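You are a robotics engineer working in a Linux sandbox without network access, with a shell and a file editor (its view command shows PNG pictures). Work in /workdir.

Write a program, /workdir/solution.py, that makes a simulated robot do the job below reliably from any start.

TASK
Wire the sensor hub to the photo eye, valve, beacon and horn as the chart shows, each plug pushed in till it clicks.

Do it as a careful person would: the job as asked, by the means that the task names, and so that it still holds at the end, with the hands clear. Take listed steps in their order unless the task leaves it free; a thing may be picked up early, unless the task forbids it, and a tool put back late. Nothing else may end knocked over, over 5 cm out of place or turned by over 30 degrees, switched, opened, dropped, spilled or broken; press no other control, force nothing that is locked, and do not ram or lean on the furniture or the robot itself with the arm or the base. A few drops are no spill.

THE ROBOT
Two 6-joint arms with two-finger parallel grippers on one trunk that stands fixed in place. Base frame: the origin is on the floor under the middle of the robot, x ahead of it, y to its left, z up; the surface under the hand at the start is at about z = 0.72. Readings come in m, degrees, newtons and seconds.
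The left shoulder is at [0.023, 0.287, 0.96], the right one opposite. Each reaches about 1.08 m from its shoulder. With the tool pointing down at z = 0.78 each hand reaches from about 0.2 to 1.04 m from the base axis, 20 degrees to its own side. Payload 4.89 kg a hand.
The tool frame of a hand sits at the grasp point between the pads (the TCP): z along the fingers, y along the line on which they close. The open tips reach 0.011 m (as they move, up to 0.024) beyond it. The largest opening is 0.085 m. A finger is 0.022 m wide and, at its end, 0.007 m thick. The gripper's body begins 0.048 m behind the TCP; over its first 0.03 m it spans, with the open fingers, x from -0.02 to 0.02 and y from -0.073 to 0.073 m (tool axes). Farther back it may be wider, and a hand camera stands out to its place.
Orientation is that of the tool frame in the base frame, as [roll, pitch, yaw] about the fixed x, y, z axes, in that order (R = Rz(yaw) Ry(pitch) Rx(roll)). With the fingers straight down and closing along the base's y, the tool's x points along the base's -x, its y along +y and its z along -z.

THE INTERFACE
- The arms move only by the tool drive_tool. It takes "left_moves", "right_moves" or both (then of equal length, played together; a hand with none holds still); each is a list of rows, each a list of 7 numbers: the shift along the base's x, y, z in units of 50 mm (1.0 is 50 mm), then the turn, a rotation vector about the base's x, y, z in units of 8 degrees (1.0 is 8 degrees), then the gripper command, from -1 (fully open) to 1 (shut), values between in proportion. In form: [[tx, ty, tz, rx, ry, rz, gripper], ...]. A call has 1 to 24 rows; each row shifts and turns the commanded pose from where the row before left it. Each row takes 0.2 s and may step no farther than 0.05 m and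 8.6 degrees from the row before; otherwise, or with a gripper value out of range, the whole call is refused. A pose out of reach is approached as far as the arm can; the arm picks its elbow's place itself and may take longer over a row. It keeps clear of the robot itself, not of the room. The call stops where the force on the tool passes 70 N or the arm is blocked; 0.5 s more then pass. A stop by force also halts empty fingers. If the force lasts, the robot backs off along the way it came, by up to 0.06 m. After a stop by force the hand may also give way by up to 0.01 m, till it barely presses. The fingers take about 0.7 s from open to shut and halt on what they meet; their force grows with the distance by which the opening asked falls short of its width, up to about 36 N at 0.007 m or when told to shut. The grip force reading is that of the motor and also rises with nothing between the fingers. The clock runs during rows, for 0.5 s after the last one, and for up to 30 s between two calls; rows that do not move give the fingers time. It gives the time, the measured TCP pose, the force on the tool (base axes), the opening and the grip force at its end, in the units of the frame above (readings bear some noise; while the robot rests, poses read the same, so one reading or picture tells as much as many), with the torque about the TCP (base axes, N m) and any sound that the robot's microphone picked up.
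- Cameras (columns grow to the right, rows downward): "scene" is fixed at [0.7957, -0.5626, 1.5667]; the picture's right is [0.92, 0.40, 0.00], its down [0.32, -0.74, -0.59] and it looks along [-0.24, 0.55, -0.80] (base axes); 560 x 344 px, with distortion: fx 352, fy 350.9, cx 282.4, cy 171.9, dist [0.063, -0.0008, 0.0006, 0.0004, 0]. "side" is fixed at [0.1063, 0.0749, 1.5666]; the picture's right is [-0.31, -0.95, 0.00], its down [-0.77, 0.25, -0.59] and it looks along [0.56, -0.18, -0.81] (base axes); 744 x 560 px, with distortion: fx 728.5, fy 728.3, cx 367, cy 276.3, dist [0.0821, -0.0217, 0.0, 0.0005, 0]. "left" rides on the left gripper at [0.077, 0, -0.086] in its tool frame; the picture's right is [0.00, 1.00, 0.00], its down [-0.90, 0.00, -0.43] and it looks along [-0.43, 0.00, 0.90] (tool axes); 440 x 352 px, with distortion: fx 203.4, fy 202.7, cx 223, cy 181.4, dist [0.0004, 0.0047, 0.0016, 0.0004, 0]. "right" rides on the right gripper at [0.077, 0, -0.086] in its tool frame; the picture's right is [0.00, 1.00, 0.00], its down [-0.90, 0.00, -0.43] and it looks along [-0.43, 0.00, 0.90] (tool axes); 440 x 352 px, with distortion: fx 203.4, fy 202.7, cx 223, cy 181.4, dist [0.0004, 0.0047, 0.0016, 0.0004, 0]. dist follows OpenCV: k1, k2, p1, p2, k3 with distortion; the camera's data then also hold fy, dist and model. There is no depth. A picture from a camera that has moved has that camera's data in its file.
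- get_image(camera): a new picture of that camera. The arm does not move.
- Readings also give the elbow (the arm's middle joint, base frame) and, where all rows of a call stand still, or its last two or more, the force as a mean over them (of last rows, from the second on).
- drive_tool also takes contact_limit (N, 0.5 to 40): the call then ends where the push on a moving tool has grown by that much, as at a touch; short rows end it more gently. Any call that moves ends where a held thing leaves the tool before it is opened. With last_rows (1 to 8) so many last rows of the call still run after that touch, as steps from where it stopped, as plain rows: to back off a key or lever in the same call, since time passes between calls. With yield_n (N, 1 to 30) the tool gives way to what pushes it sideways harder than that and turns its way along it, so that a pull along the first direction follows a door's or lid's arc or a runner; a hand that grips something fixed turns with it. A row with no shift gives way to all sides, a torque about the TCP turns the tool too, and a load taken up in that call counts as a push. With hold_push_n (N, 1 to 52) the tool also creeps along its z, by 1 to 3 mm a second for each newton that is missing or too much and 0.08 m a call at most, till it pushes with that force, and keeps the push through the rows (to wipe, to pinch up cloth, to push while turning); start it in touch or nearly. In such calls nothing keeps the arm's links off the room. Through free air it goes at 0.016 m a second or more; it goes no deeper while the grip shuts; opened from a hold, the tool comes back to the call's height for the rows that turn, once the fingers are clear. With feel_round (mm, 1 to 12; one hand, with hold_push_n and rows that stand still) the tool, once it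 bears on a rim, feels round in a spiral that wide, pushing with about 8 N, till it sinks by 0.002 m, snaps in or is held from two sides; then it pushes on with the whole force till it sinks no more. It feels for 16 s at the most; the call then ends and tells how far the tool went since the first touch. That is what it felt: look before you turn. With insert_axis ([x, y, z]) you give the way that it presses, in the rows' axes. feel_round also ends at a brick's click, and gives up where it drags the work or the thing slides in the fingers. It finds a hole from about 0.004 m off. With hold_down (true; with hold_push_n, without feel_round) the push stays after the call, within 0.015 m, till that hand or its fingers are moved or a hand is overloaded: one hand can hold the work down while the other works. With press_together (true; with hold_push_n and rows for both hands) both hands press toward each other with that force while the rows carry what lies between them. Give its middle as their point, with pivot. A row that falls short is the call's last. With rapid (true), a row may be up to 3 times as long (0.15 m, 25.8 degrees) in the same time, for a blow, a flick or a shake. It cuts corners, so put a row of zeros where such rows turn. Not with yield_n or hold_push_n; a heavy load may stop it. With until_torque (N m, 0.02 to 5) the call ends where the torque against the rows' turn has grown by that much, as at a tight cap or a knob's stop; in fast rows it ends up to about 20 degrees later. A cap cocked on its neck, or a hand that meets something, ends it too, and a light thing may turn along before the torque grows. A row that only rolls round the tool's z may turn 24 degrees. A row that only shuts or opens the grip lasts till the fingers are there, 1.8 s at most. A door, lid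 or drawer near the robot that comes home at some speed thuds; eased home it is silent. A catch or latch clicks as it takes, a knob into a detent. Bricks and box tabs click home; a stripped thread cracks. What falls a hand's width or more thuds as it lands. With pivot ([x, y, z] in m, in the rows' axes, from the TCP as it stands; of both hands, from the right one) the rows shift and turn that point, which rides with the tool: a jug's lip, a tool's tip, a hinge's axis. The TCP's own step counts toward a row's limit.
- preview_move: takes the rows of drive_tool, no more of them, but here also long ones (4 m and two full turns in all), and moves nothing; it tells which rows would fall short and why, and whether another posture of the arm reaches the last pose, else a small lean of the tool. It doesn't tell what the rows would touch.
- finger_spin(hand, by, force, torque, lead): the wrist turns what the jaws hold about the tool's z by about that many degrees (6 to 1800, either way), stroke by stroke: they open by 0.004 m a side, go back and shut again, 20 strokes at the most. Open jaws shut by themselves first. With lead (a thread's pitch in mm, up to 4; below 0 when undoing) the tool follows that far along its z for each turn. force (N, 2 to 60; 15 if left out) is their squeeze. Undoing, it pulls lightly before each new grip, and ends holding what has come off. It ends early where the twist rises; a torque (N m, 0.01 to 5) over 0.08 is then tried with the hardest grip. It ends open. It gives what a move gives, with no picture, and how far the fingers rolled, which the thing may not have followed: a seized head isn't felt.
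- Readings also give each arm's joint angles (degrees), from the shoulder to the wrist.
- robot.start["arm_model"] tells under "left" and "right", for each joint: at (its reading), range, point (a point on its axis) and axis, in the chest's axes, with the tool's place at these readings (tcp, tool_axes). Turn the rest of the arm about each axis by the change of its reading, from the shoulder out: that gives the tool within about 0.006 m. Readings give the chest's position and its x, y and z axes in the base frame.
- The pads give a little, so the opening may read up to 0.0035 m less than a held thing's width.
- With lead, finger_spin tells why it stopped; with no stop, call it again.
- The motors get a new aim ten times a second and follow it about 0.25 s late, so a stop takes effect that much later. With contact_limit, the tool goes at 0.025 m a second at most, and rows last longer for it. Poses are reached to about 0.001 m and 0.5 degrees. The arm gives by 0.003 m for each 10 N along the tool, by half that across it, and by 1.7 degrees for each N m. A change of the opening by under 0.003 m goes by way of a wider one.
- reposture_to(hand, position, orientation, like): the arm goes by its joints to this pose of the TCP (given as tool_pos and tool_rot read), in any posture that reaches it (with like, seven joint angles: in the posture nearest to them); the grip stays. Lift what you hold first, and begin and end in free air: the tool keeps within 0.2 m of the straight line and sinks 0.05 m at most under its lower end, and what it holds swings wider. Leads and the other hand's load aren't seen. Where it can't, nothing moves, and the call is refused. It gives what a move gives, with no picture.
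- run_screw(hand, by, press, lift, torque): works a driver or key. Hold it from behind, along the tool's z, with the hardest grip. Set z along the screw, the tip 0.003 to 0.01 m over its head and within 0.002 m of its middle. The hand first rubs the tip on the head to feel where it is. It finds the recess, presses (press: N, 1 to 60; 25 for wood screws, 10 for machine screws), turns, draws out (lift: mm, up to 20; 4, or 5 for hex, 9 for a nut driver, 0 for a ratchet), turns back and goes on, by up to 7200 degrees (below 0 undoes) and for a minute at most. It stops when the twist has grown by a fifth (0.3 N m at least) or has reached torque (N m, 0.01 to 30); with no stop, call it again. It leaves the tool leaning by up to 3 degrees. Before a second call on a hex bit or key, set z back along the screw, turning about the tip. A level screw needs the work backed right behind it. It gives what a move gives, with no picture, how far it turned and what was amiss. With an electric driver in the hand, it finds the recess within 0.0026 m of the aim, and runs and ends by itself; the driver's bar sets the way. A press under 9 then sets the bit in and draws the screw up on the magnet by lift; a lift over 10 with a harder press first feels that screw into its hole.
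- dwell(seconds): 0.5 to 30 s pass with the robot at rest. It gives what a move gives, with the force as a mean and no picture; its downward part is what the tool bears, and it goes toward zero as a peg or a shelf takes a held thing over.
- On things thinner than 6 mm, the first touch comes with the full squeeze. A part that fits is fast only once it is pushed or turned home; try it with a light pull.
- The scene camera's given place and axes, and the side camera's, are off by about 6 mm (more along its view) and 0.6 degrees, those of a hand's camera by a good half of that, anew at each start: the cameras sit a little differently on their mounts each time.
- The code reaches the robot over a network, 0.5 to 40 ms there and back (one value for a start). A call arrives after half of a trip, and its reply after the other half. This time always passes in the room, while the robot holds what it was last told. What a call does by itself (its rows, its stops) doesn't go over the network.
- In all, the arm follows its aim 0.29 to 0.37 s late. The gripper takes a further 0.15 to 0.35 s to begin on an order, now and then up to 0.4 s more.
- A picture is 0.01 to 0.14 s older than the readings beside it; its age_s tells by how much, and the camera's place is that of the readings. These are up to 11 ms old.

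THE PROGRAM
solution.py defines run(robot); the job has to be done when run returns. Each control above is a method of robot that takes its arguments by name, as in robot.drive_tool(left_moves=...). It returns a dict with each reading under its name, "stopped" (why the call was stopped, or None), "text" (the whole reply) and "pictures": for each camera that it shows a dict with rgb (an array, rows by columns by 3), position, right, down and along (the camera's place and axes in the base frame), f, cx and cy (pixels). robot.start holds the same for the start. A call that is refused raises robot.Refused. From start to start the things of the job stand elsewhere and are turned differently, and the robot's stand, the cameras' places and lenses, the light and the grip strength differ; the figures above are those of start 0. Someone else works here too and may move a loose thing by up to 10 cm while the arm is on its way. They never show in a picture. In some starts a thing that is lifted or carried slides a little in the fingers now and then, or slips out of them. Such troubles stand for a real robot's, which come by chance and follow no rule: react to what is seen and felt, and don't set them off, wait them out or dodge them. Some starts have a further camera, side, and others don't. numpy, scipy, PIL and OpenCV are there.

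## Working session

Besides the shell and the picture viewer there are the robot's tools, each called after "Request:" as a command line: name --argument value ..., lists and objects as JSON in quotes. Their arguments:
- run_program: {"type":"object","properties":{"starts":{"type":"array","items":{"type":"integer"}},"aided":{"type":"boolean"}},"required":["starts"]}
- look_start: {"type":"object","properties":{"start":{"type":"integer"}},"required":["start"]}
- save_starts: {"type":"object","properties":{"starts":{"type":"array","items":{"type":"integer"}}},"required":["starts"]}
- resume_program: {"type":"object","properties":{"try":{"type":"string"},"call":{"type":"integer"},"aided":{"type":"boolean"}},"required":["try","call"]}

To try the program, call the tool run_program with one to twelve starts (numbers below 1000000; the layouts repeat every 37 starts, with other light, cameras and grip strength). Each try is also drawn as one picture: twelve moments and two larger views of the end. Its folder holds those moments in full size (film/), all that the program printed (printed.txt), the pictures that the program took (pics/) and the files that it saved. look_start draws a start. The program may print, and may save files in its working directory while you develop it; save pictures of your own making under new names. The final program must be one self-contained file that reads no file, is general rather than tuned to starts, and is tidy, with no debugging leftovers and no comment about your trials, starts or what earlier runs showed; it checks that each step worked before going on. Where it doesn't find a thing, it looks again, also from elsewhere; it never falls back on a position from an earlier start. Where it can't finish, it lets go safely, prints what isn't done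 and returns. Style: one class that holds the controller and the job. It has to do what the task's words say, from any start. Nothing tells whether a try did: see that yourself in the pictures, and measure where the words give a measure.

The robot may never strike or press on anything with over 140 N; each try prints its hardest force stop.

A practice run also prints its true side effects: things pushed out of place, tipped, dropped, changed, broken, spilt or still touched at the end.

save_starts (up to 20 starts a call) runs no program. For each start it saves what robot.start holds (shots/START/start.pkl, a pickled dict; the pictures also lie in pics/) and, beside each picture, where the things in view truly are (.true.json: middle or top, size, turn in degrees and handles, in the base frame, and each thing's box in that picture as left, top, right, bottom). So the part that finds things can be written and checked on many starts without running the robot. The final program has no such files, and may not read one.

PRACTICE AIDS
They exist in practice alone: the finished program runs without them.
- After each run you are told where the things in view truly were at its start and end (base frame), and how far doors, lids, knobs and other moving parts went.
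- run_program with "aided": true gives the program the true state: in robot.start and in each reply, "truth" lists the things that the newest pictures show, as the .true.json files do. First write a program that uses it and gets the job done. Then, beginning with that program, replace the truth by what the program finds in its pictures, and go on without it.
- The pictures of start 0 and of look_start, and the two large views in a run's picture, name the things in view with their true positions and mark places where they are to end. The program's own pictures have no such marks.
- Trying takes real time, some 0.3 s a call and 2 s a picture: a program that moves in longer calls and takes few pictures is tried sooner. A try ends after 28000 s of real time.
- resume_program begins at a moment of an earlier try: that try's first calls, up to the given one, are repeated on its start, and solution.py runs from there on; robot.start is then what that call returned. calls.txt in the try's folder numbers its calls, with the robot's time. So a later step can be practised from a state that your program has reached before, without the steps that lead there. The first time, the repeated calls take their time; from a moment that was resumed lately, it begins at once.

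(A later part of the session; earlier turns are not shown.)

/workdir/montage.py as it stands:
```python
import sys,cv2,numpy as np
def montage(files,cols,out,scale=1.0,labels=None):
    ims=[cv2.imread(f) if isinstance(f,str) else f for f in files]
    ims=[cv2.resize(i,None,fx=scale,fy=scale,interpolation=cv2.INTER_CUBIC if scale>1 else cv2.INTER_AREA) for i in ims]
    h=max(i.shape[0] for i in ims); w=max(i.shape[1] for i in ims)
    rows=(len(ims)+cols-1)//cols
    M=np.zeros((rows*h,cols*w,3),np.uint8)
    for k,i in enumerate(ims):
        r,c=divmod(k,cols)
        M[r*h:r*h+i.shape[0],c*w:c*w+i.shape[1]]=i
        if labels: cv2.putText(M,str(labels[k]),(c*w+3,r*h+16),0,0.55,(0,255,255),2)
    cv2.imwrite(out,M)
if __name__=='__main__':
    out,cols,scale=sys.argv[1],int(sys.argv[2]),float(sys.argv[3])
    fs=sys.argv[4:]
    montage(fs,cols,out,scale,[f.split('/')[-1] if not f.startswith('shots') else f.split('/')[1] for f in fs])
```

```bash
cd /workdir && cat src/40_plan.py src/60_job.py
```

```text
    # ---------------------------------------------------------------- planning

    def gap(self, points):
        """Least distance from points to the fittings and seated plugs, as seen from above."""
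        boxes = np.array([box for boxes in FITTINGS.values() for box in boxes]
                         + [(SOCKETS[name] - 0.007, SOCKETS[name] + 0.007, -0.045, 0, 0, 0.037)
                            for name in self.wired])
        boxes[:, 4] = -1
        near = np.all((boxes[:, 0::2] < points.max(axis=0) + 0.03)
                      & (boxes[:, 1::2] > points.min(axis=0) - 0.03), axis=1)
        outside = np.maximum(boxes[near, 0::2] - points[:, None], points[:, None] - boxes[near, 1::2])
        return np.linalg.norm(np.maximum(outside, 0), axis=2).min(initial=0.03)

    def clearance(self, place, axes, opening=PLUG_OPENING):
        return self.gap(place + hand_points(opening) @ axes.T)

    def tip_height(self, place, axes, opening):
        return (place + hand_points(opening) @ axes.T)[:, 2].min()

    def retreat(self, centre, heading):
        """How far back a plug must go before its nose can rise clear of the fittings."""
        nose = centre + np.outer([0.0, BODY_HALF, PIN_END], direction(heading))
        return next((step for step in (0.0, 0.015, 0.03)
                     if self.gap(nose - step * direction(heading)) > 0.012), 0.045)

    def brink(self, centres, axes):
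        """How near plugs are to sliding off the table, from 0 to 1."""
        ahead = centres + 0.06 * axes + 0.02
        return ramp((np.minimum(centres, ahead)[..., :2] - TABLE_CORNER).min(axis=-1), 0.06, 0.03)

    def seat_pose(self, socket, offset, lean, rolls=(0, 10, -10, 20, -20, 30, -30)):
        """Tool pose that seats a plug held at this offset and lean, or None."""
        poses = []
        for roll in rolls:
            axes = attitude(90, lean, roll)
            place = self.sockets[socket] - SEATED * INWARD - axes @ offset
            margin = self.arm_margin(place + 0.005 * INWARD, axes)
            if margin > 0.012 and self.clearance(place, axes) > 0.001:
                poses.append(SimpleNamespace(place=place, axes=axes, roll=roll, margin=margin))
                if margin > 0.03:
                    break
        return max(poses, key=lambda pose: pose.margin, default=None)

    def plug_grip(self, plug, socket, others):
        """Tool pose that takes a plug by its body so that it can be seated, or None."""
        if 2 * self.tried("take", plug.centre, 0.008) > self.tried("draw", plug.centre, 0.008):
            return None
        across = np.cross(UP, plug.axis)
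        fingers = plug.centre + np.array([x * plug.axis + y * across for x in (-0.009, 0, 0.009)
                                          for y in (-0.015, 0.015)])
        for other in others:
            spine = other.centre + np.outer(np.linspace(-0.018, 0.02, 9), other.axis)
            if np.linalg.norm((fingers[:, None] - spine)[..., :2], axis=2).min() < 0.010:
                return None
        grips = []
        for lean in (8, 3, 13, 18, 23):
            seat = self.seat_pose(socket, 0.018 * UP, lean)
            for roll in (0, 7, -7, 14, -14) if seat else ():
                axes = attitude(plug.heading, plug.pitch + lean, roll)
                place = plug.centre - (FINGER_REACH - 0.006) * axes[:, 2]
                short = max(0.001 - self.tip_height(place, axes, PLUG_OPENING), 0)
                place = place - short * axes[:, 2]
                margin = min(self.arm_margin(place, axes), self.arm_margin(place + 0.07 * UP, axes))
                if short < 0.004 and margin > 0.012:
                    gap = self.clearance(place, axes)
                    cost = (short / 0.003 + abs(lean - 8) / 30 + ramp(gap, 0.006, 0.0)
                            + ramp(min(margin, seat.margin), 0.035, 0.012))
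                    if gap > 0.002:
                        grips.append(SimpleNamespace(place=place, axes=axes, cost=cost, roll=roll,
                                                     lean=plug.pitch + lean))
        return min(grips, key=lambda grip: grip.cost, default=None)

    def plug_holds(self, plug, lead, doubt):
        """The places on a plug where it could be held, each with what speaks against it."""
        across = np.cross(UP, plug.axis)
        holds = []
        for (lever, opening), aside in product(PLUG_HOLDS, (0, 0.0015, -0.0015)):
            spot = plug.centre - lever * plug.axis + aside * across
            reach = (opening / 2 + 0.0035) * across
            pads = lattice(spot - 0.009 * plug.axis - reach, reach, 0.003 * plug.axis, 3, 7)
            cost = (doubt + 0.1 * abs(lever) + abs(aside) + 0.1 * self.tried("hold", spot, 0.008)
                    + 0.3 * ramp(on_plan(lead.plug_room, pads[:, ::2]).min(), 0.006, 0.001)
                    + 0.08 * ramp(on_plan(lead.room, pads[:, ::2]).min(), 0.0055, 0.001)
                    + 0.08 * ramp(on_plan(lead.room, pads[:, 1]).min(), 0.003, 0.0))
            holds.append(SimpleNamespace(cost=cost, spot=spot, along=plug.heading, lever=lever,
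                                         opening=opening, on_plug=True))
        return [hold for hold in holds if hold.spot[2] > 0.002]

    def cable_holds(self, lead):
        """The places on a cable where it could be held, each with what speaks against it."""
        holds = []
        for index in np.arange(3, len(lead.path) - 3, 0.25):
            first = int(index)
            spot = lead.path[first] + (index - first) * (lead.path[first + 1] - lead.path[first])
            stretch = lead.path[first - 2:first + 3]
            cost = (0.005 * index + 0.15 * ramp(on_plan(lead.room, stretch).min(), 0.016, 0.004)
                    + 0.1 * self.tried("hold", spot, 0.012))
            if on_plan(lead.cables, stretch).mean() > 0.3:
                holds.append(SimpleNamespace(cost=cost, spot=spot, along=bearing(stretch[0] - stretch[-1]),
                                             lever=0.005 * index - BOOT_END, opening=CABLE_OPENING,
                                             on_plug=False))
        return holds

    def grips_for(self, holds):
        """The best tool poses that reach any of these holds, in order."""
        options = [(hold.cost + 0.001 * (lean + abs(skew)), hold, hold.along + flip + skew, lean)
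                   for hold in holds for flip, lean in product((0, 180), (0, 8, 15))
                   for skew in ((0, 8, -8) if hold.on_plug else (0, 8, -8, 16, -16, 26, -26))]
        grips = []
        for cost, hold, heading, lean in sorted(options, key=lambda option: option[0]):
            if any(cost > grip.cost + 0.03 for grip in grips):
                break
            axes = attitude(heading, lean)
            place = hold.spot - (FINGER_REACH - 0.005) * axes[:, 2]
            place[2] += max(0.001 * hold.on_plug - self.tip_height(place, axes, hold.opening), 0)
            if min(self.arm_margin(place, axes), self.arm_margin(place + 0.1 * UP, axes)) > 0.008:
                gap = self.clearance(place, axes, hold.opening)
                if gap > 0.002:
                    grips.append(SimpleNamespace(**{**vars(hold), "cost": cost + 0.08 * ramp(gap, 0.006, 0.002)},
                                                 place=place, axes=axes, heading=heading, lean=lean))
        return sorted(grips, key=lambda grip: grip.cost)

    def trapped_length(self, plug, lead, grip):
        """How much of a lead, from its pin on, must slide to get out from under seated plugs."""
        line = np.vstack([plug.centre + np.outer(np.arange(PIN_END, BOOT_END, -0.005), plug.axis), lead.path])
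        line = line[:int((grip.lever + PIN_END) / 0.005)]
        under = [index for index, (x, y, _) in enumerate(line)
                 if y > -0.07 and any(abs(x - SOCKETS[name]) < 0.01 for name in self.wired)]
        return 0.005 * max(under) + 0.01 if under else 0.0

    def free_places(self, plug, lead, laid):
        """Places and headings where a plug would lie easy to take, the best first.

        The far end of the traced cable is to stay where it is, and the plug
        is to point a way from which the wrist can turn it to its socket.
        """
        places = lattice([-0.28, -0.24, PLUG_RADIUS], [0.01, 0, 0], [0, 0.01, 0], 55, 15).reshape(-1, 3)
        away = (places - lead.path[-1]) * [1, 1, 0]
        length, headings = np.linalg.norm(away, axis=1), laid + wrap(bearing(away) - laid)
        pointing = direction(headings, 0 * headings).T
        spines = places[:, None] + pointing[:, None] * np.linspace(-0.04, 0.035, 6)[:, None]
        shift = np.linalg.norm(places - plug.centre, axis=1)
        slack = np.linalg.norm(plug.centre - lead.path[-1]) - length
        twist = headings - bearing(places - self.shoulder(self.hand))
        cost = (shift + 0.2 * ramp(on_plan(lead.room, spines), 0.028, 0.0).mean(axis=1)
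                + 0.1 * ramp(on_plan(lead.room, spines).min(axis=1), 0.022, 0.005)
                + 0.3 * ramp(shift, 0.035, 0.0) + 0.4 * np.maximum(slack - 0.02, 0)
                + 2 * np.maximum(-slack, 0) + 0.001 * abs(headings - laid)
                + 0.2 * self.brink(places, pointing) + 0.6 * ramp(abs(twist), 130, 150) + 10 * ramp(length, 0.08, 0.04))
        for name in self.wired.intersection(CHART[plug.colour]):
            span = np.linalg.norm(places - self.sockets[name] + 0.07 * INWARD, axis=1)
            cost += 10 * np.maximum(span - CABLE_LENGTH + 0.03, 0)
        for i in np.argsort(cost)[:400]:
            axes = attitude(headings[i], 15)
            place = places[i] - 0.018 * axes[:, 2]
            if (abs(wrap(twist[i])) < 150 and self.arm_margin(place, axes) > 0.02
                    and self.clearance(place, axes) > 0.012):
                yield places[i], headings[i]

    def shift_plan(self, plug, grips, places):
        """A grip and how it brings the plug to one of the places, or None."""
        for (centre, heading), grip in product(places, grips[:12]):
            swing = wrap(heading - grip.along)
            axes = turn("z", swing) @ grip.axes
            spot = centre * [1, 1, grip.on_plug] - grip.lever * direction(heading)
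            goal = spot + turn("z", swing) @ (grip.place - grip.spot)
            stroke = 0.4 * grip.lever * direction(heading) * (not grip.on_plug)
            turned = self.unwrapped(goal, grip.heading + swing) - self.unwrapped(grip.place, grip.heading)
            if (abs(turned - swing) < 1 and self.arm_margin(goal + stroke + 0.1 * UP, axes) > 0.005
                    and min(self.clearance(goal + step, axes, grip.opening) for step in (0, stroke)) > 0.004):
                log("draw_out", grip.spot * 1000, round(grip.heading), grip.lean, round(grip.lever * 1000), "to", centre * 1000, round(heading))  #DBG
                return SimpleNamespace(grip=grip, swing=swing, goal=goal, axes=axes, stroke=stroke)
        return None

    def sockets_for(self, plugs, colour):
        """(plug, socket, laid heading)s for the loose plugs of a lead.

        The lead's left end goes to the left socket. The laid heading is
        unwrapped so that turning the plug from it to 90 leaves no loop.
        """
        def awkward(left, right):
            chord = bearing(right.centre - left.centre)
            return abs(chord) + 0.3 * (abs(wrap(chord - left.heading - 180) - 90)
                                       + abs(wrap(right.heading - chord) - 90))

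        sockets = sorted(CHART[colour], key=SOCKETS.get)
        if len(plugs) == 2:
            ends = min(plugs, plugs[::-1], key=lambda ends: awkward(*ends))
        elif plugs:
            on_left = sockets[1] in self.wired or (sockets[0] not in self.wired and plugs[0].axis[0] < 0)
            ends = [plugs[0], None] if on_left else [None, plugs[0]]
        else:
            return []
        left, right = (self.sockets[name] if end is None else end.centre for end, name in zip(ends, sockets))
        chord = bearing(right - left)
        return [(end, name, straight + wrap(end.heading - straight))
                for end, name, straight in zip(ends, sockets, (chord + 180, chord)) if end is not None]

    def loops(self, plug, socket, laid):
        """Whether the wrist would have to turn a plug the wrong way round to its socket."""
        return (abs(self.unwrapped(plug.centre, plug.heading) - laid) > 180
                and self.tried("turn", self.sockets[socket]) < 2)

    def next_task(self, loose):
        """The plug to see to next, its socket, the other plugs and whether it is only in the way.

        Leads near the devices come first, since seated plugs would trap them;
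        of a lead's ends, the one that pulls it on the way rather than pushes it.
        """
        tasks = []
        for colour, ends in loose.items():
            pairs = self.sockets_for(ends, colour)
            for plug, socket, laid in pairs:
                others = [other for some in loose.values() for other in some if other is not plug]
                free = not self.loops(plug, socket, laid) and self.plug_grip(plug, socket, others) is not None
                cost = (0.6 * self.setbacks[socket] + (0.0 if free else 0.5)
                        - 5.0 * ramp(max(end.centre[1] for end in ends), -0.2, 0.0)
                        - 1.5 * self.brink(plug.centre, plug.axis)
                        - 0.8 * len(self.wired.intersection(CHART[colour]))
                        - 1.25 * sum(np.linalg.norm(end.centre - self.sockets[socket])
                                     - np.linalg.norm(plug.centre - self.sockets[name])
                                     for end, name, _ in pairs if end is not plug))
                tasks.append(SimpleNamespace(cost=cost, plug=plug, socket=socket, laid=laid,
                                             others=others, free=free, aside=False))
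        tasks.sort(key=lambda task: task.cost)
        for task in tasks[1:] if tasks and tasks[0].free else ():
            x, y, _ = task.plug.centre
            if abs(x - SOCKETS[tasks[0].socket]) < 0.05 and y > -0.07 and self.setbacks[task.socket] < 4:
                task.aside = True
                return task
        return tasks[0] if tasks else None

    # ----------------------------------------------------------------- the job

    def find_row(self):
        """Set the bench frame on the row of devices; returns whether it was found.

        If the first pictures don't show it, the hand looks round from high up.
        """
        self.hand = "left"
        self.park()
        self.hand = "right"
        pictures = list(self.robot.start["pictures"].values())
        for heading in (None, 0, 40, -40):
            if heading is not None:
                self.park()
                self.origin, self.axes = np.array([0.0, 0.0, TABLE_Z]), np.eye(3)
                self.mount = np.zeros(6)
                self.sockets = {name: np.array([x, 0.0, SOCKET_HEIGHT]) for name, x in SOCKETS.items()}
                self.travel(np.array([0.42, -0.1, 0.40]), heading, 35, rest=2)
                pictures = [self.robot.get_image(camera=camera)["pictures"][camera]
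                            for camera in ("right", "scene")]
            score, origin, along = max(map(self.row_in, pictures), key=lambda match: match[0])
            log("row", score, origin, along)  #DBG
            if score > 2.7:
                self.origin, self.axes = origin, turn("z", along)
                if self.measure_row():
                    return True
        return False

    def check_seats(self):
        """Look at the wired sockets; returns whether all was well.

        A plug that has left counts as loose again; one that stands proud is pressed home.
        """
        popped, self.popped = self.popped, False
        views = [self.look_at(np.array([x, -SEATED, SOCKET_HEIGHT]), 90, 70, 0.21) for x in (0.2, 0.0, -0.2)]
        for view in views:
            self.add_cues(view)
        crept = {}
        for colour, sockets in CHART.items():
            for socket in self.wired.intersection(sockets):
                centre = self.sockets[socket] - SEATED * INWARD
                view = min(views, key=lambda view: abs(view.position[0] - centre[0]))
                plug = self.fit_plug([view], colour, centre, 90, spread=(0.005, 0.0003, 1))
                log("seated", socket, (plug.centre - centre) * 1000, round(plug.heading), round(plug.match, 2))  #DBG
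                x, y, _ = plug.centre - centre
                if plug.match > 0.3 and abs(x) < 0.007 and -0.012 < y < 0.004 and abs(plug.heading - 90) < 20:
                    crept[socket] = -y
        gone = self.wired - set(crept)
        self.wired -= gone
        proud = [socket for socket in crept if crept[socket] > (0.003 if popped and not gone else 0.005)
                 and not self.tried("press", self.sockets[socket])]
        for socket in proud:
            self.attempts.append((self.sockets[socket], "press"))
            self.press_again(socket, crept[socket])
        return not gone and not proud

    def attend(self, task, views):
        """Seat a plug, or else bring it where it can be taken."""
        log("TASK", task.plug.colour, task.socket, "aside" * task.aside, task.plug.centre * 1000)  #DBG
        plug, sure, close = self.inspect(task.plug)
        others = self.neighbours(plug, close, task.others)
        lead = self.lead_of(plug, views + close, others)
        laid = task.laid + wrap(plug.heading - task.laid)
        grip = None
        if not sure:
            log("unsure", plug.centre * 1000, round(plug.heading), round(plug.match, 2))  #DBG
            self.attempts.append((task.plug.centre, "look"))
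        elif self.loops(plug, task.socket, laid):
            log("loops", round(laid))  #DBG
            self.attempts.append((self.sockets[task.socket], "turn"))
        elif not task.aside and not self.covered(plug, close):
            grip = self.plug_grip(plug, task.socket, others)
        if grip:
            setback = 0 if self.plug_in(plug, grip, task.socket, lead.room) else 1
        else:
            holds = self.plug_holds(plug, lead, 0.0 if sure else 0.06) + self.cable_holds(lead)
            setback = 0.25 if self.draw_out(plug, lead, laid, holds) else 1
        self.setbacks[task.socket] += setback
        log("SETBACK") if setback == 1 else 0  #DBG

    def advance(self):
        """Look over the bench and do the next step; returns whether there was one to do."""
        views = []
        for stations in (OVERVIEWS, SEARCH_VIEWS):
            views += self.survey(stations)
            if self.popped:
                return True
            loose = self.loose_in(views)
            found = sum(map(len, loose.values()))
            if len(self.wired) + found == len(SOCKETS):
                break
            log("lost")  #DBG
            if self.haul_in(views, loose):
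                return True
            if found and self.searched == self.wired:
                break
            self.searched = set(self.wired) if stations is SEARCH_VIEWS else self.searched
        task = self.next_task(loose)
        if task:
            self.attend(task, views)
        return task is not None

    def wire(self):
        """Go on till a last look shows every plug home, or nothing more can be done."""
        self.set_opening(PLUG_OPENING)
        for _ in range(45):
            if self.popped or len(self.wired) == len(SOCKETS):
                if self.check_seats() and len(self.wired) == len(SOCKETS):
                    return
            elif not self.advance():
                return

    def work(self):
        try:
            if self.find_row():
                self.wire()
            else:
                print("The row of devices was not found.")
        except self.robot.Refused as refusal:
            print(f"A move was refused: {refusal}")
            self.aim[self.hand] = self.measured(self.hand)
            self.let_go(PLUG_OPENING)
        self.park()
        missing = [name for name in SOCKETS if name not in self.wired]
        print(f"Not done: no plug in {', '.join(missing)}." if missing else "All eight plugs clicked home.")
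        summary(self)  #DBG


def run(robot):
    Wiring(robot).work()
```

```bash
cd /workdir && cat src/50_act.py; cat build.sh; cat t_att.py; cat t_one.py; cat an.py
```

```text
    # ---------------------------------------------------------------- handling

    def let_go(self, opening):
        """Ease off, open the fingers and lift them clear, giving way to what hangs on them.

        Once up they open wide, which drops a cable that has jammed between them.
        """
        place, axes = self.pose()
        if np.linalg.norm(self.force()) > 3:
            self.move(place, axes)
        self.set_opening(opening)
        for wider in (0.012, 0.024, 0.036, 0.012):
            clear = place - 0.02 * axes[:, 2]
            if not self.follow([(clear, axes), (np.append(clear[:2], max(clear[2], 0.12)), axes)],
                               contact_limit=3, pace=0.02):
                break
            pull = self.force()
            log("HOOKED", self.pose()[0] * 1000, pull)  #DBG
            place = self.pose()[0] + 0.01 * pull / max(np.linalg.norm(pull), 0.1)
            self.move(place, axes, contact_limit=3, pace=0.005)
            place = self.pose()[0]
            if self.clearance(place, axes, opening + wider) > 0.002:
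                self.set_opening(opening + wider)
        self.set_opening(0.05)
        self.opening[self.hand] = PLUG_OPENING

    def come_down(self, grip, heading, roll, opening, beyond):
        """Lower the open fingers to a grip, feeling the way; returns how far they stay short."""
        self.set_opening(opening)
        free = grip.place - 0.02 * grip.axes[:, 2]
        low = self.clearance(free, grip.axes, opening) > 0.012 and self.gap(self.pose()[0][None] * [1, 1, 0]) > 0.029
        self.travel(free + 0.035 * UP, heading, grip.lean, roll, over=0.09 if low else 0.125)
        if not self.move(free, grip.axes, contact_limit=5, pace=0.01):
            self.move(grip.place + beyond * grip.axes[:, 2], grip.axes, contact_limit=3, pace=0.003)
        return (grip.place - self.pose()[0]) @ grip.axes[:, 2]

    def take_plug(self, plug, grip, room):
        """Grip a plug; returns its offset and lean in the hand, or None."""
        short = self.come_down(grip, plug.heading, grip.roll, PLUG_OPENING, 0.0)
        place, axes = self.pose()
        depth = FINGER_REACH - (plug.centre - place) @ axes[:, 2]
        log("take", round(short * 1000, 1), round(depth * 1000, 1), round(grip.lean), grip.roll)  #DBG
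        if depth > 0.001:
            self.set_opening(0.0)
            if 0.0115 < self.width() < 0.016:
                place, axes = self.pose()
                axis = plug.axis @ axes
                return SimpleNamespace(colour=plug.colour, offset=(plug.centre - place) @ axes * [1, 0, 1],
                                       lean=np.degrees(np.arctan2(axis[2], -axis[0])))
            log("  width", self.width())  #DBG
        elif depth > -0.004:
            self.nudge(plug, room)
        self.attempts.append((plug.centre, "take"))
        self.let_go(PLUG_OPENING)
        return None

    def nudge(self, plug, room):
        """Cage a plug with fingers that a cable holds up, and slide it to where there is room."""
        place, axes = self.pose()
        place[2] += 0.0008
        across = np.cross(UP, plug.axis)
        beside = lattice(plug.centre - 0.011 * plug.axis - 0.015 * across, 0.03 * across, 0.011 * plug.axis, 2, 3)
        shifts = [step * across for step in (0.014, -0.014, 0.02, -0.02, 0.028, -0.028)
                  if self.clearance(place + step * across, axes) > 0.003
                  and self.arm_margin(place + step * across, axes) > 0.012]
        if shifts:
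            shift = max(shifts, key=lambda shift: np.minimum(on_plan(room, beside + shift), 0.014).mean()
                        - 0.05 * np.linalg.norm(shift))
            log("nudge", shift * 1000)  #DBG
            self.move(place, axes)
            self.set_opening(0.016)
            self.move(place + shift, axes, contact_limit=4, pace=0.004)

    def held_plug(self, hold):  #DBG
        view = self.look()  #DBG
        self.add_cues(view)  #DBG
        place, axes = self.pose()  #DBG
        axis = axes @ direction(180, hold.lean)  #DBG
        line = lattice(place + axes @ hold.offset - 0.045 * axis - 0.001 * axes[:, 1], 0.001 * axes[:, 1], 0.0005 * axis, 3, 90)  #DBG
        cable = sample(view, view.cues["cable"], line).mean(axis=1)  #DBG
        log("held", -45 + 0.5 * np.cumsum(cable - 0.3).argmax(), round(float(cable.max()), 2), self.width())  #DBG

    def carry(self, hold, socket):
        """Bring the held plug before its socket; returns the pose that seats it, or None."""
        seat = self.seat_pose(socket, hold.offset, hold.lean)
        if seat is None:
            return None
        place, axes = self.pose()
        back = place - self.retreat(place + axes @ hold.offset, self.heading()) * direction(self.heading())
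        high = 0.08
        poses = [(back + 0.004 * UP, axes), (np.append(back[:2], high), axes)]
        if self.follow(poses, contact_limit=6, pace=0.02):
            return None
        if self.travel(seat.place - 0.04 * INWARD + 0.02 * UP, 90, hold.lean, seat.roll, over=high,
                       contact_limit=6):
            return None
        if self.move(seat.place - 0.019 * INWARD, seat.axes, contact_limit=6, pace=0.01, rest=2):
            return None
        return seat if self.width() > 0.0115 else None

    def push_home(self, hold, socket, seat):
        """Push the plug into the socket before it; returns whether it clicked.

        A pin that misses is felt into the hole. If it then sticks, the hand is
        swung about the pin's tip till the plug lies along the socket's axis.
        """
        self.sounds = ""
        self.move(seat.place + 0.007 * INWARD, seat.axes, contact_limit=20, pace=0.002)
        log("pushed", (self.pose()[0] - seat.place) * 1000, self.sounds)  #DBG
        if "snap" not in self.sounds:
            place, axes = self.pose()
            self.move(place - 0.002 * INWARD, axes)
            self.drive([(np.zeros(3), np.zeros(3))] * 10, hold_push_n=20, feel_round=8,
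                       insert_axis=(self.axes @ INWARD).tolist())
            self.aim[self.hand] = self.measured(self.hand)
            log("felt", (self.pose()[0] - seat.place) * 1000, self.sounds)  #DBG
        off = self.pose()[0] - seat.place
        rise = -off @ attitude(90, 0, seat.roll)[:, 2]
        for part in (0.8, 0.4, 1.2) if off[1] > -0.008 else ():
            tilt = np.degrees(np.arctan(part * rise / PIN_END))
            level = self.seat_pose(socket, hold.offset, hold.lean + tilt, [seat.roll])
            if level and "snap" not in self.sounds:
                place = level.place + off * [1, 0, 1] + part * rise * attitude(90, 0, seat.roll)[:, 2]
                self.move(place + (off[1] - 0.002) * INWARD, level.axes, contact_limit=15, pace=0.002)
                self.move(place + 0.007 * INWARD, level.axes, contact_limit=20, pace=0.002)
                log("levelled", round(tilt, 1), (self.pose()[0] - level.place) * 1000, self.sounds)  #DBG
        return "snap" in self.sounds and "pop" not in self.sounds

    def put_down(self, hold):
        """Lay the held plug on the bench in front of the devices."""
        place, axes = self.pose()
        if self.width() > 0.003:
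            if place[1] > -0.09:
                self.move(place - 0.02 * INWARD, axes, contact_limit=8, pace=0.01)
                self.move(np.array([place[0], -0.1, place[2] + 0.01]), axes, contact_limit=8, pace=0.02)
            place, axes = self.pose()
            place[2] -= self.tip_height(place, axes, PLUG_OPENING) - 0.002
            self.move(place, axes, contact_limit=3, pace=0.005)
        self.let_go(PLUG_OPENING)

    def plug_in(self, plug, grip, socket, room):
        """Take a plug and seat it; returns whether it clicked."""
        hold = self.take_plug(plug, grip, room)
        if hold is None:
            return False
        self.held_plug(hold)  #DBG
        seat = self.carry(hold, socket)
        self.held_plug(hold)  #DBG
        if seat and self.push_home(hold, socket, seat):
            self.let_go(PLUG_OPENING)
            self.wired.add(socket)
            return True
        self.put_down(hold)
        return False

    def press_again(self, socket, crept):
        """Take a plug that has crept out of its socket by this much, and push it home."""
        self.wired.discard(socket)
        seat = self.seat_pose(socket, (FINGER_REACH - 0.006) * UP, 8)
        if seat:
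            grip = SimpleNamespace(place=seat.place - crept * INWARD, axes=seat.axes, lean=8)
            if self.come_down(grip, 90, seat.roll, PLUG_OPENING, 0.0) < 0.005:
                self.set_opening(0.0)
                self.move(seat.place + 0.009 * INWARD, seat.axes, contact_limit=20, pace=0.002)
            log("pressed", socket, (self.pose()[0] - seat.place) * 1000, self.width())  #DBG
            self.let_go(PLUG_OPENING)
        self.wired.add(socket)

    def take_hold(self, grip):
        """Grip a lead to shift it; returns whether it is between the fingers."""
        if self.come_down(grip, grip.heading, 0, grip.opening, 0.0 if grip.on_plug else 0.0015) < 0.0055:
            self.set_opening(0.0)
        if 0.002 < self.width() < grip.opening - 0.0055:
            log("  hold", self.width(), self.pose()[0] * 1000) if VERBOSE else 0  #DBG
            return True
        log("  hold width", self.width(), self.pose()[0] * 1000)  #DBG
        self.attempts.append((grip.spot, "hold"))
        self.let_go(grip.opening)
        return False

    def lay_down(self, grip, goal=None):
        """Set the held lead down at a pose, or else where the hand is, and let go."""
        place, axes = goal or self.pose()
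        low = place - (self.tip_height(place, axes, grip.opening) - 0.004) * UP
        self.move(low, axes, contact_limit=4, pace=0.01)
        self.let_go(grip.opening)

    def free_stroke(self, grip, heading, length):
        """How far the hand can go from a grip along a heading, just over the table."""
        for stroke in np.arange(0.005, length + 0.005, 0.005):
            place = grip.place + 0.006 * UP + stroke * direction(heading)
            if (self.clearance(place, grip.axes, grip.opening) < 0.0025
                    or self.arm_margin(place, grip.axes) < 0.005):
                return stroke - 0.005
        return length

    def slide_out(self, grip, length):
        """Pull a lead back along the table, so that its plug passes under the seated ones."""
        strokes = [(self.free_stroke(grip, grip.along + 180 + swing, length), swing) for swing in range(-80, 81, 10)]
        stroke, swing = max(strokes, key=lambda way: way[0] * (1 - abs(way[1]) / 200
                                                               - 0.3 * direction(grip.along + 180 + way[1])[1]))
        log("slide_out", grip.spot * 1000, round(grip.lever * 1000), round(length * 1000), round(stroke * 1000), swing)  #DBG
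        if not self.take_hold(grip):
            return False
        place = self.pose()[0] + 0.006 * UP
        stopped = self.follow([(place, grip.axes), (place + stroke * direction(grip.along + 180 + swing), grip.axes)],
                              contact_limit=5, pace=0.01)
        self.lay_down(grip)
        if stopped or stroke < 0.02:
            self.attempts.append((grip.spot, "hold"))
        return not stopped

    def draw_out(self, plug, lead, laid, holds):
        """Shift a plug that can't be seated from where it lies into the open, by one of the holds."""
        self.attempts.append((plug.centre, "draw"))
        grips = self.grips_for(holds)
        if not grips:
            log("no hold")  #DBG
            return False
        note("draw", cables=lead.cables, path=lead.path, grip=grips[0], room=lead.room)  #DBG
        trapped = self.trapped_length(plug, lead, grips[0])
        plan = None if trapped else self.shift_plan(plug, grips, islice(self.free_places(plug, lead, laid), 40))
        if plan is None:
            return self.slide_out(grips[0], max(trapped + 0.03, 0.06))
        grip = plan.grip
        note("draw", cables=lead.cables, path=lead.path, grip=grip, room=lead.room, goal=plan.goal)  #DBG
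        if not self.take_hold(grip):
            return False
        place = self.pose()[0] + 0.006 * UP
        retreat = self.retreat(plug.centre, plug.heading) if grip.on_plug else np.clip(0.6 * grip.lever, 0.05, 0.1)
        back = place - self.free_stroke(grip, grip.along + 180, retreat) * direction(grip.along)
        high = max(place[2], FINGER_REACH + np.clip(grip.lever - 0.015, 0.045, 0.2))
        start, end = (np.append(point[:2], high) for point in (back, plan.goal + plan.stroke))
        if min(self.clearance(start + part * (end - start), turn("z", part * plan.swing) @ grip.axes, grip.opening)
               for part in np.linspace(0, 1, 12)) < 0.003:
            start[2] = end[2] = high = max(high, 0.125)
        stopped = (self.follow([(point, grip.axes) for point in (place, back, start)], contact_limit=5, pace=0.02)
                   or self.travel(end, grip.heading + plan.swing, grip.lean, over=high, contact_limit=5))
        if stopped:
            log("shift stopped", self.pose()[0] * 1000, stopped[:90])  #DBG
            self.attempts.append((grip.spot, "hold"))
        self.lay_down(grip, None if stopped else (plan.goal, plan.axes))
        return not stopped

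    def haul_in(self, views, loose):
        """Bring a lead that hangs over the table's edge back onto it; returns whether one was seen."""
        end = self.overhang(views)
        if (end is None or self.tried("haul", end.centre, 0.05) > 3
                or any(np.linalg.norm(plug.centre - end.centre) < 0.05 for some in loose.values() for plug in some)):
            return False
        self.attempts.append((end.centre, "haul"))
        views = views + [self.look_near(end.centre - 0.06 * end.axis, end.heading, (68, 58, 48))]
        end = self.overhang(views) or end
        lead = self.lead_of(end, views, [plug for some in loose.values() for plug in some])
        holds = self.cable_holds(lead)
        for hold in holds:
            hold.lever += HANGING_LENGTH
        end.centre = end.centre + HANGING_LENGTH * end.axis
        placed = self.wired.union(socket for colour, some in loose.items()
                                  for _, socket, _ in self.sockets_for(some, colour))
        end.colour, socket = next((colour, name) for colour in CHART for name in CHART[colour] if name not in placed)
        straight = 180 * (socket == min(CHART[end.colour], key=SOCKETS.get))
        log("haul_in", end.centre * 1000, end.heading, socket)  #DBG
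        self.draw_out(end, lead, straight + wrap(end.heading - straight), holds)
        return True

#!/bin/bash
cd /workdir
cat src/00_head.py src/dbg.py $(ls src/[1-9]*.py) > solution.py && python -m py_compile solution.py && python -m pyflakes solution.py 2>/dev/null; wc -l solution.py
"""replan the tasks that follow these view numbers, offline, and draw the chosen hold in the last close view"""
import sys,re,time
from off import *
from montage import montage
np.set_printoptions(precision=1,suppress=True,linewidth=200)
G=program(); G['log']=lambda *a: print('   ',*a) if a[0] not in('survey','inspect','  flat') else 0
ims=[]
class Done(Exception): pass
for arg in sys.argv[1:]:
    run,k=arg.split(':'); k=int(k); lines=open(f'runs/{run}/log.txt').read().split('\n')
    i=lines.index(f'VIEW {k}'); t=next(l for l in lines[i:] if l.startswith('TASK'))
    def V(n):
        job,v=view_at(G,f'runs/{run}/view{n:03d}.pkl'); job.add_cues(v); return job,v
    j=i; n=0
    while j>0 and not lines[j].startswith(('SETBACK','pushed','TASK','seated','fit','draw_out','slide_out')):
        n+=lines[j].startswith('VIEW'); j-=1
    job,_=V(k); views=[V(m)[1] for m in range(k-n+1,k+1)]
    loose=job.loose_in(views); w=t.split(); col=w[1]; c=np.array([float(x) for x in re.findall(r'-?\d+\.?\d*',t[t.index('['):])])/1000
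    plug,socket,laid=min(job.sockets_for(loose[col],col),key=lambda e:np.linalg.norm(e[0].centre-c))
    task=SimpleNamespace(plug=plug,socket=socket,laid=laid,aside='aside' in t,others=[o for s in loose.values() for o in s if o is not plug])
    seen=[]
    def look_near(*a): seen.append(V(k+len(seen)+1)[1]); return seen[-1]
    job.look_near=look_near
    def show(place,axes,opening):
        v=seen[1]; im=cv2.resize(v.rgb[...,::-1].copy(),None,fx=2,fy=2,interpolation=cv2.INTER_CUBIC)
        for b in G['hand_boxes'](opening)[:2]:
            P=place+G['corners'](b)[[1,3,7,5]]@axes.T; P[:,2]=0.006
            cv2.polylines(im,[(G['project'](v,P)*2+0.5).round().astype(np.int32)],True,(255,255,0),1)
        u=(G['project'](v,np.append(place[:2],0.007))*2).astype(int); x=np.clip(u[0]-200,0,480); y=np.clip(u[1]-180,0,344)
        ims.append(im[y:y+360,x:x+400]); raise Done
    job.take_hold=lambda g:show(g.place,g.axes,g.opening)
    job.take_plug=lambda p,g,r:(print('    direct'),show(g.place,g.axes,0.022))
    t0=time.time(); print(arg,'laid',round(laid))
    try: job.attend(task,views)
    except Done: pass
    except FileNotFoundError: pass
    print('    %.1fs'%(time.time()-t0))
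montage(ims,4,'/tmp/a.png',1.0,sys.argv[1:])
from off import *
import sys
np.set_printoptions(precision=1,suppress=True,linewidth=200)
G=program()
run,col=sys.argv[1],sys.argv[2]
for k in sys.argv[3:]:
    job,v=view_at(G,f'runs/{run}/view{int(k):03d}.pkl'); job.add_cues(v)
    print(k,[(p.centre*1000,round(p.heading),round(p.match,2)) for p in job.plugs_in(v,col)])
"""compact account of runs: one line per task, anomalies spelled out"""
import sys,re,glob
def account(run):
    k=0; out=[]; cur=None; held=[]
    for line in open(f'runs/{run}/log.txt'):
        w=line.split()
        if not w: continue
        if w[0]=='VIEW': k=int(w[1]); continue
        nums=lambda s:[float(x) for x in re.findall(r'-?\d+\.?\d*',s)]
        if w[0]=='TASK':
            n=nums(line[line.index('['):]); cur=dict(k=k,name=' '.join(line[5:line.index('[')].split()),at=(round(n[0]),round(n[1])),notes=[],odd=False); out.append(cur); held=[]
        elif cur is None: continue
        elif w[0]=='inspect':
            n=nums(line); cur['notes'].append(f'h{n[3]%360:.0f}'); cur['zp']=(n[2],n[4]); cur['flat']=False
        elif w[0]=='flat': cur['flat']=True
        elif w[0]=='take':
            n=nums(line)
            if not cur['flat']: cur['notes'].append('z%.1f p%.0f'%cur['zp'])
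            if n[0]>2: cur['notes'].append(f'depth{n[1]}')
        elif w[0]=='held':
            held.append(nums(line))
            if len(held)==2 and abs(held[1][0]-held[0][0])>2.2: cur['notes'].append(f'SLID{held[0]}{held[1]}'); cur['odd']=True
        elif w[0]=='pushed' and 'snap' in line: cur['notes'].append('ok')
        elif w[0]=='seated':
            n=nums(line[line.index('['):])
            if n[4]<0.55 or abs(n[1]+1.5)>1.6: cur['notes'].append(line.strip()); cur['odd']=True
        elif w[0]=='draw_out':
            n=nums(line); cur['notes'].append(f'draw lever{n[5]:.0f}->({n[6]:.0f},{n[7]:.0f},h{n[9]:.0f})'); cur['odd']=True
        elif w[0]=='drive':
            if 'stopped' in line and 'changed by as' not in line and 'it sank' not in line and 'snap' not in line: cur['notes'].append('STOP<'+line[line.index('stopped')+14:].strip()[:75]+'>'); cur['odd']=True
            h=re.findall(r'heard: ([a-z, ]+)',line)
            if h and h!=['snap']: cur['notes'].append('HEARD '+h[0]); cur['odd']=True
        elif w[0] in('survey','fit','match'): pass
        else: cur['notes'].append(re.sub(r'\s+',' ',line.strip())[:60]); cur['odd']=True
    print('==',run,len(out),'tasks')
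    for t in out:
        if t['odd'] or '-a' in sys.argv: print(f" v{t['k']} {t['name']} {t['at']}:",'; '.join(t['notes']))
for a in sys.argv[1:]:
    if a[0]!='-':
        for r in sorted(glob.glob(f'runs/{a}*' if '_' not in a else f'runs/{a}')): account(r[5:])
```

```bash
cd /workdir && cat vw.py off.py; ls runs/015_start0 | head -80; grep -v '^drive' runs/015_start0/log.txt | cut -c1-220 | tail -90
```

```text
import pickle, numpy as np, cv2, sys
from types import SimpleNamespace
from montage import montage
def loadview(f):
    return SimpleNamespace(**pickle.load(open(f,'rb')))
if __name__=='__main__':
    out,cols,scale=sys.argv[1],int(sys.argv[2]),float(sys.argv[3])
    fs=sys.argv[4:]
    montage([loadview(f).rgb[...,::-1].copy() for f in fs],cols,out,scale,[f.split('/')[-2][4:]+'/'+f.split('/')[-1][4:7] for f in fs])
"""offline access to the program's class"""
import pickle, numpy as np, cv2, glob, re, builtins
from types import SimpleNamespace
def program(parts=None):
    src=''.join(open(f).read() for f in (parts or sorted(glob.glob('src/[0-9]*.py'))))
    G={'VERBOSE':False,'log':lambda *a:None,'keep':lambda *a:None,'note':lambda *a,**k:None}
    exec(compile(src,'prog','exec'),G); return G
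def job_at(G,f):
    d=pickle.load(open(f,'rb')); st=d['state']
    s=int(re.search(r'start(\d+)',f).group(1))%37
    start=pickle.load(open(f'shots/{s}/start.pkl','rb'))
    rob=SimpleNamespace(start=start,get_image=lambda camera:{'text':'','pictures':{camera:d['picture']}})
    job=G['Wiring'](rob); job.origin=st['origin']; job.axes=st['axes']; job.mount=st['mount']; job.sockets=st['sockets']; job.readings.update(st['readings'])
    if 'wired' in st: job.wired=set(st['wired'])
    return job
def view_at(G,f):
    job=job_at(G,f); return job,job.look()
calls.txt
draw004.pkl
draw014.pkl
film.png
log.txt
printed.txt
solution.py
view001.pkl
view002.pkl
view003.pkl
view004.pkl
view005.pkl
view006.pkl
view007.pkl
view008.pkl
view009.pkl
view010.pkl
view011.pkl
view012.pkl
view013.pkl
view014.pkl
view015.pkl
view016.pkl
view017.pkl
view018.pkl
view019.pkl
view020.pkl
view021.pkl
view022.pkl
view023.pkl
view024.pkl
view025.pkl
view026.pkl
view027.pkl
view028.pkl
view029.pkl
view030.pkl
view031.pkl
view032.pkl
view033.pkl
view034.pkl
view035.pkl
view036.pkl
view037.pkl
view038.pkl
view039.pkl
view040.pkl
view041.pkl
view042.pkl
view043.pkl
view044.pkl
view045.pkl
view046.pkl
view047.pkl
view048.pkl
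view049.pkl
view050.pkl
view051.pkl
view052.pkl
view053.pkl
view054.pkl
view055.pkl
view056.pkl
view057.pkl
view058.pkl
view059.pkl
view060.pkl
view061.pkl
view062.pkl
view063.pkl
TASK blue valve  [-244.1 -224.1    7. ]
VIEW 23
VIEW 24
inspect blue [-244.2 -224.4    7.6] 189.0 2.4 0.86
  flat [-244.2 -224.2    7. ] 188.3 0.0 0.85
survey [('blue', [-244.0, -224.0], 189, 0.92)]
take 0.1 5.4 3 0
VIEW 25
held -21.0 1.0 0.0139
VIEW 26
held -22.5 1.0 0.0144
pushed [ 0.2 -0.6 -0.2] heard: snap
VIEW 27
VIEW 28
survey [('blue', [184.0, -225.0], 352, 0.88)]
TASK blue port 4  [ 183.9 -225.2    7. ]
VIEW 29
VIEW 30
inspect blue [ 183.4 -224.9    7.1] 352.1 0.7 0.86
  flat [ 183.4 -224.8    7. ] 352.4 0.0 0.85
survey [('blue', [183.0, -225.0], 352, 0.94)]
take -0.2 5.7 3 0
VIEW 31
held -21.0 1.0 0.0142
VIEW 32
held -22.5 1.0 0.0141
pushed [ 0.2 -0.4  0.3] heard: snap
VIEW 33
VIEW 34
VIEW 35
seated port 1 [-0.   0.1 -0.3] 91 0.0
seated beacon [-1.9 -3.3 -0.1] 86 0.87
seated eye [ 2.3 -2.7 -0. ] 96 0.91
seated port 2 [ 0.1  0.1 -0.2] 89 0.0
seated port 3 [-0.7 -2.1 -0. ] 89 0.84
seated horn [-1.  -1.9  0. ] 86 0.86
seated valve [ 0.1 -2.  -0. ] 91 0.83
seated port 4 [-0.6 -2.4 -0.1] 89 0.78
VIEW 36
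VIEW 37
survey [('green', [106.0, -164.0], 286, 0.88)]
lost
VIEW 38
VIEW 39
VIEW 40
VIEW 41
VIEW 42
survey [('green', [106.0, -164.0], 286, 0.88)]
lost
TASK green port 2  [ 105.9 -164.1    7. ]
VIEW 43
VIEW 44
inspect green [ 106.1 -164.6    7.9] 286.4 -3.9 0.87
  flat [ 106.5 -165.     7. ] 285.3 -0.0 0.85
survey [('red', [193.0, 4.0], 93, 0.73), ('green', [106.0, -165.0], 286, 0.94)]
take 0.1 5.4 3 0
VIEW 45
held -19.5 1.0 0.0138
VIEW 46
held -22.0 1.0 0.0138
pushed [-0.2  0.7  0.1] heard: snap
VIEW 47
VIEW 48
survey []
lost
VIEW 49
VIEW 50
VIEW 51
VIEW 52
VIEW 53
survey [('red', [185.0, -7.0], 263, 0.49)]
TASK red port 1  [185.1  -6.8   7. ]
VIEW 54
VIEW 55
VIEW 56
survey [('red', [86.0, -10.0], 221, 0.43)]
unsure [185.1  -6.8   7. ] 263 0.49
no hold
SETBACK
VIEW 57
VIEW 58
survey []
lost
VIEW 59
VIEW 60
VIEW 61
VIEW 62
VIEW 63
survey []
lost
```

```bash
cd /workdir && R=runs/015_start0; python vw.py /tmp/a.png 3 1.3 $R/view033.pkl $R/view034.pkl $R/view048.pkl $R/view049.pkl $R/view050.pkl $R/view051.pkl $R/view054.pkl $R/view055.pkl $R/view056.pkl
```

```text
(no output)
```

View /tmp/a.png

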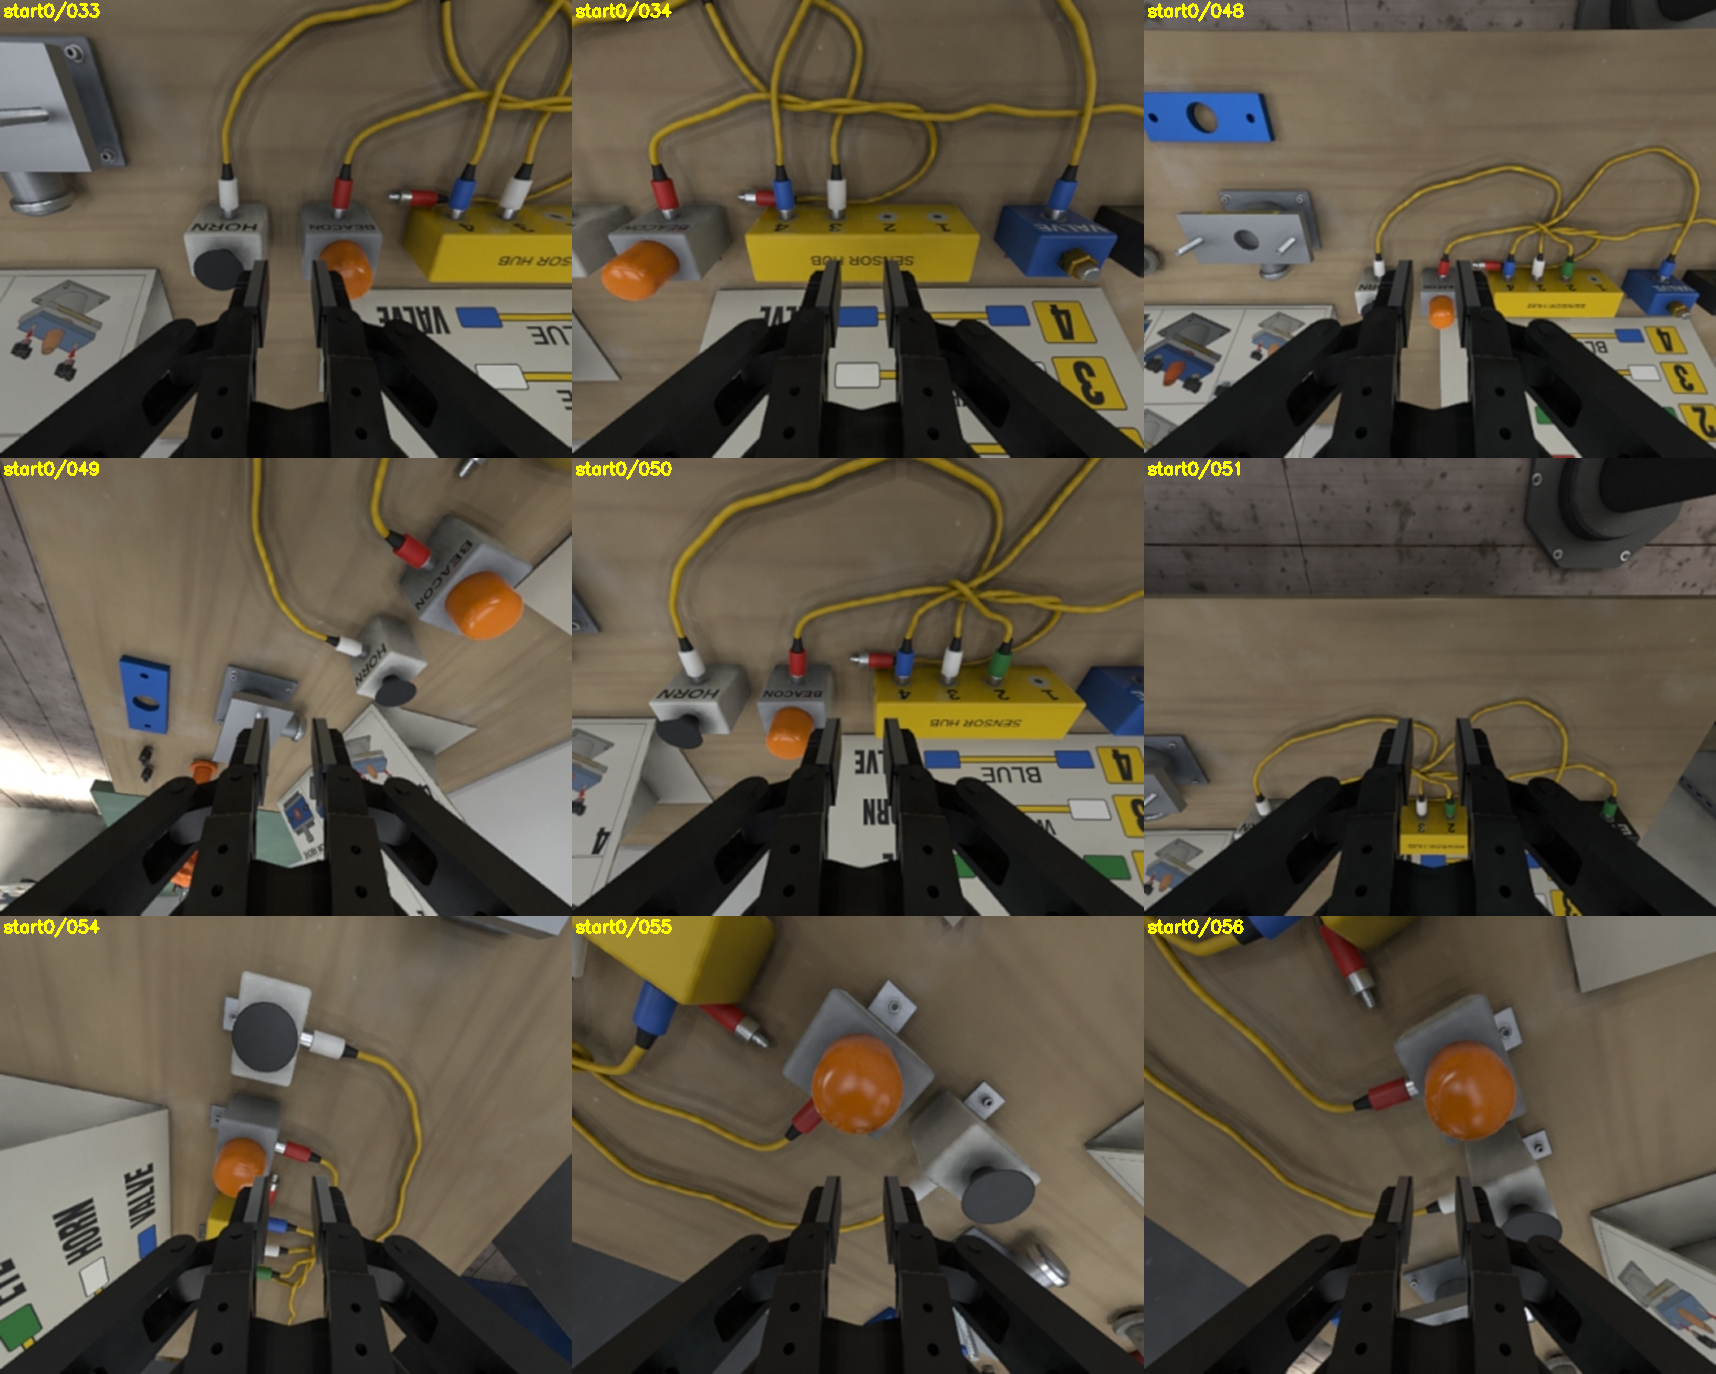

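```bash
cd /workdir && nproc; free -g | head -2; cat sub.py; rm -rf src_014; cp -r src src_014; ls runs | tr '\n' ' '; df -h . | tail -1
```

```text
2
               total        used        free      shared  buff/cache   available
Mem:               3           0           2           0           1           3
def sub(f,*pairs):
    f='/workdir/src/'+f
    s=open(f).read()
    for a,b in pairs:
        assert s.count(a)==1,(f,a,s.count(a))
        s=s.replace(a,b)
    open(f,'w').write(s)
def replace_def(f,name,new):
    import re
    f='/workdir/src/'+f
    s=open(f).read()
    m=re.search(r'^( *)def %s\('%name,s,re.M); ind=m.group(1)
    n=re.search(r'^%s(def |# ---|@|class )'%ind,s[m.end():],re.M)
    end=m.end()+n.start() if n else len(s)
    open(f,'w').write(s[:m.start()]+new.strip('\n')+'\n\n'+('\n' if not ind else '')+s[end:])
003_start0 004_start0 005_start0 006_start0 007_start0 008_start1 008_start12 008_start14 008_start19 008_start2 008_start20 008_start24 008_start3 008_start31 008_start35 008_start4 008_start8 009_start2 009_start32 010_start2 010_start23 010_start32 010_start5 011_start0 011_start1 011_start3 011_start4 011_start6 011_start7 011_start8 011_start9 012_start0 012_start12 012_start14 012_start19 012_start20 012_start22 012_start24 012_start31 012_start4 012_start9 013_start0 013_start12 013_start19 013_start24 013_start29 013_start34 013_start35 013_start36 013_start4 013_start8 014_start124 014_start163 014_start201 014_start239 014_start277 014_start317 014_start358 014_start396 014_start434 014_start47 014_start472 014_start85 015_start0 /dev/vda        252G  4.4G   77G   6% /
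```

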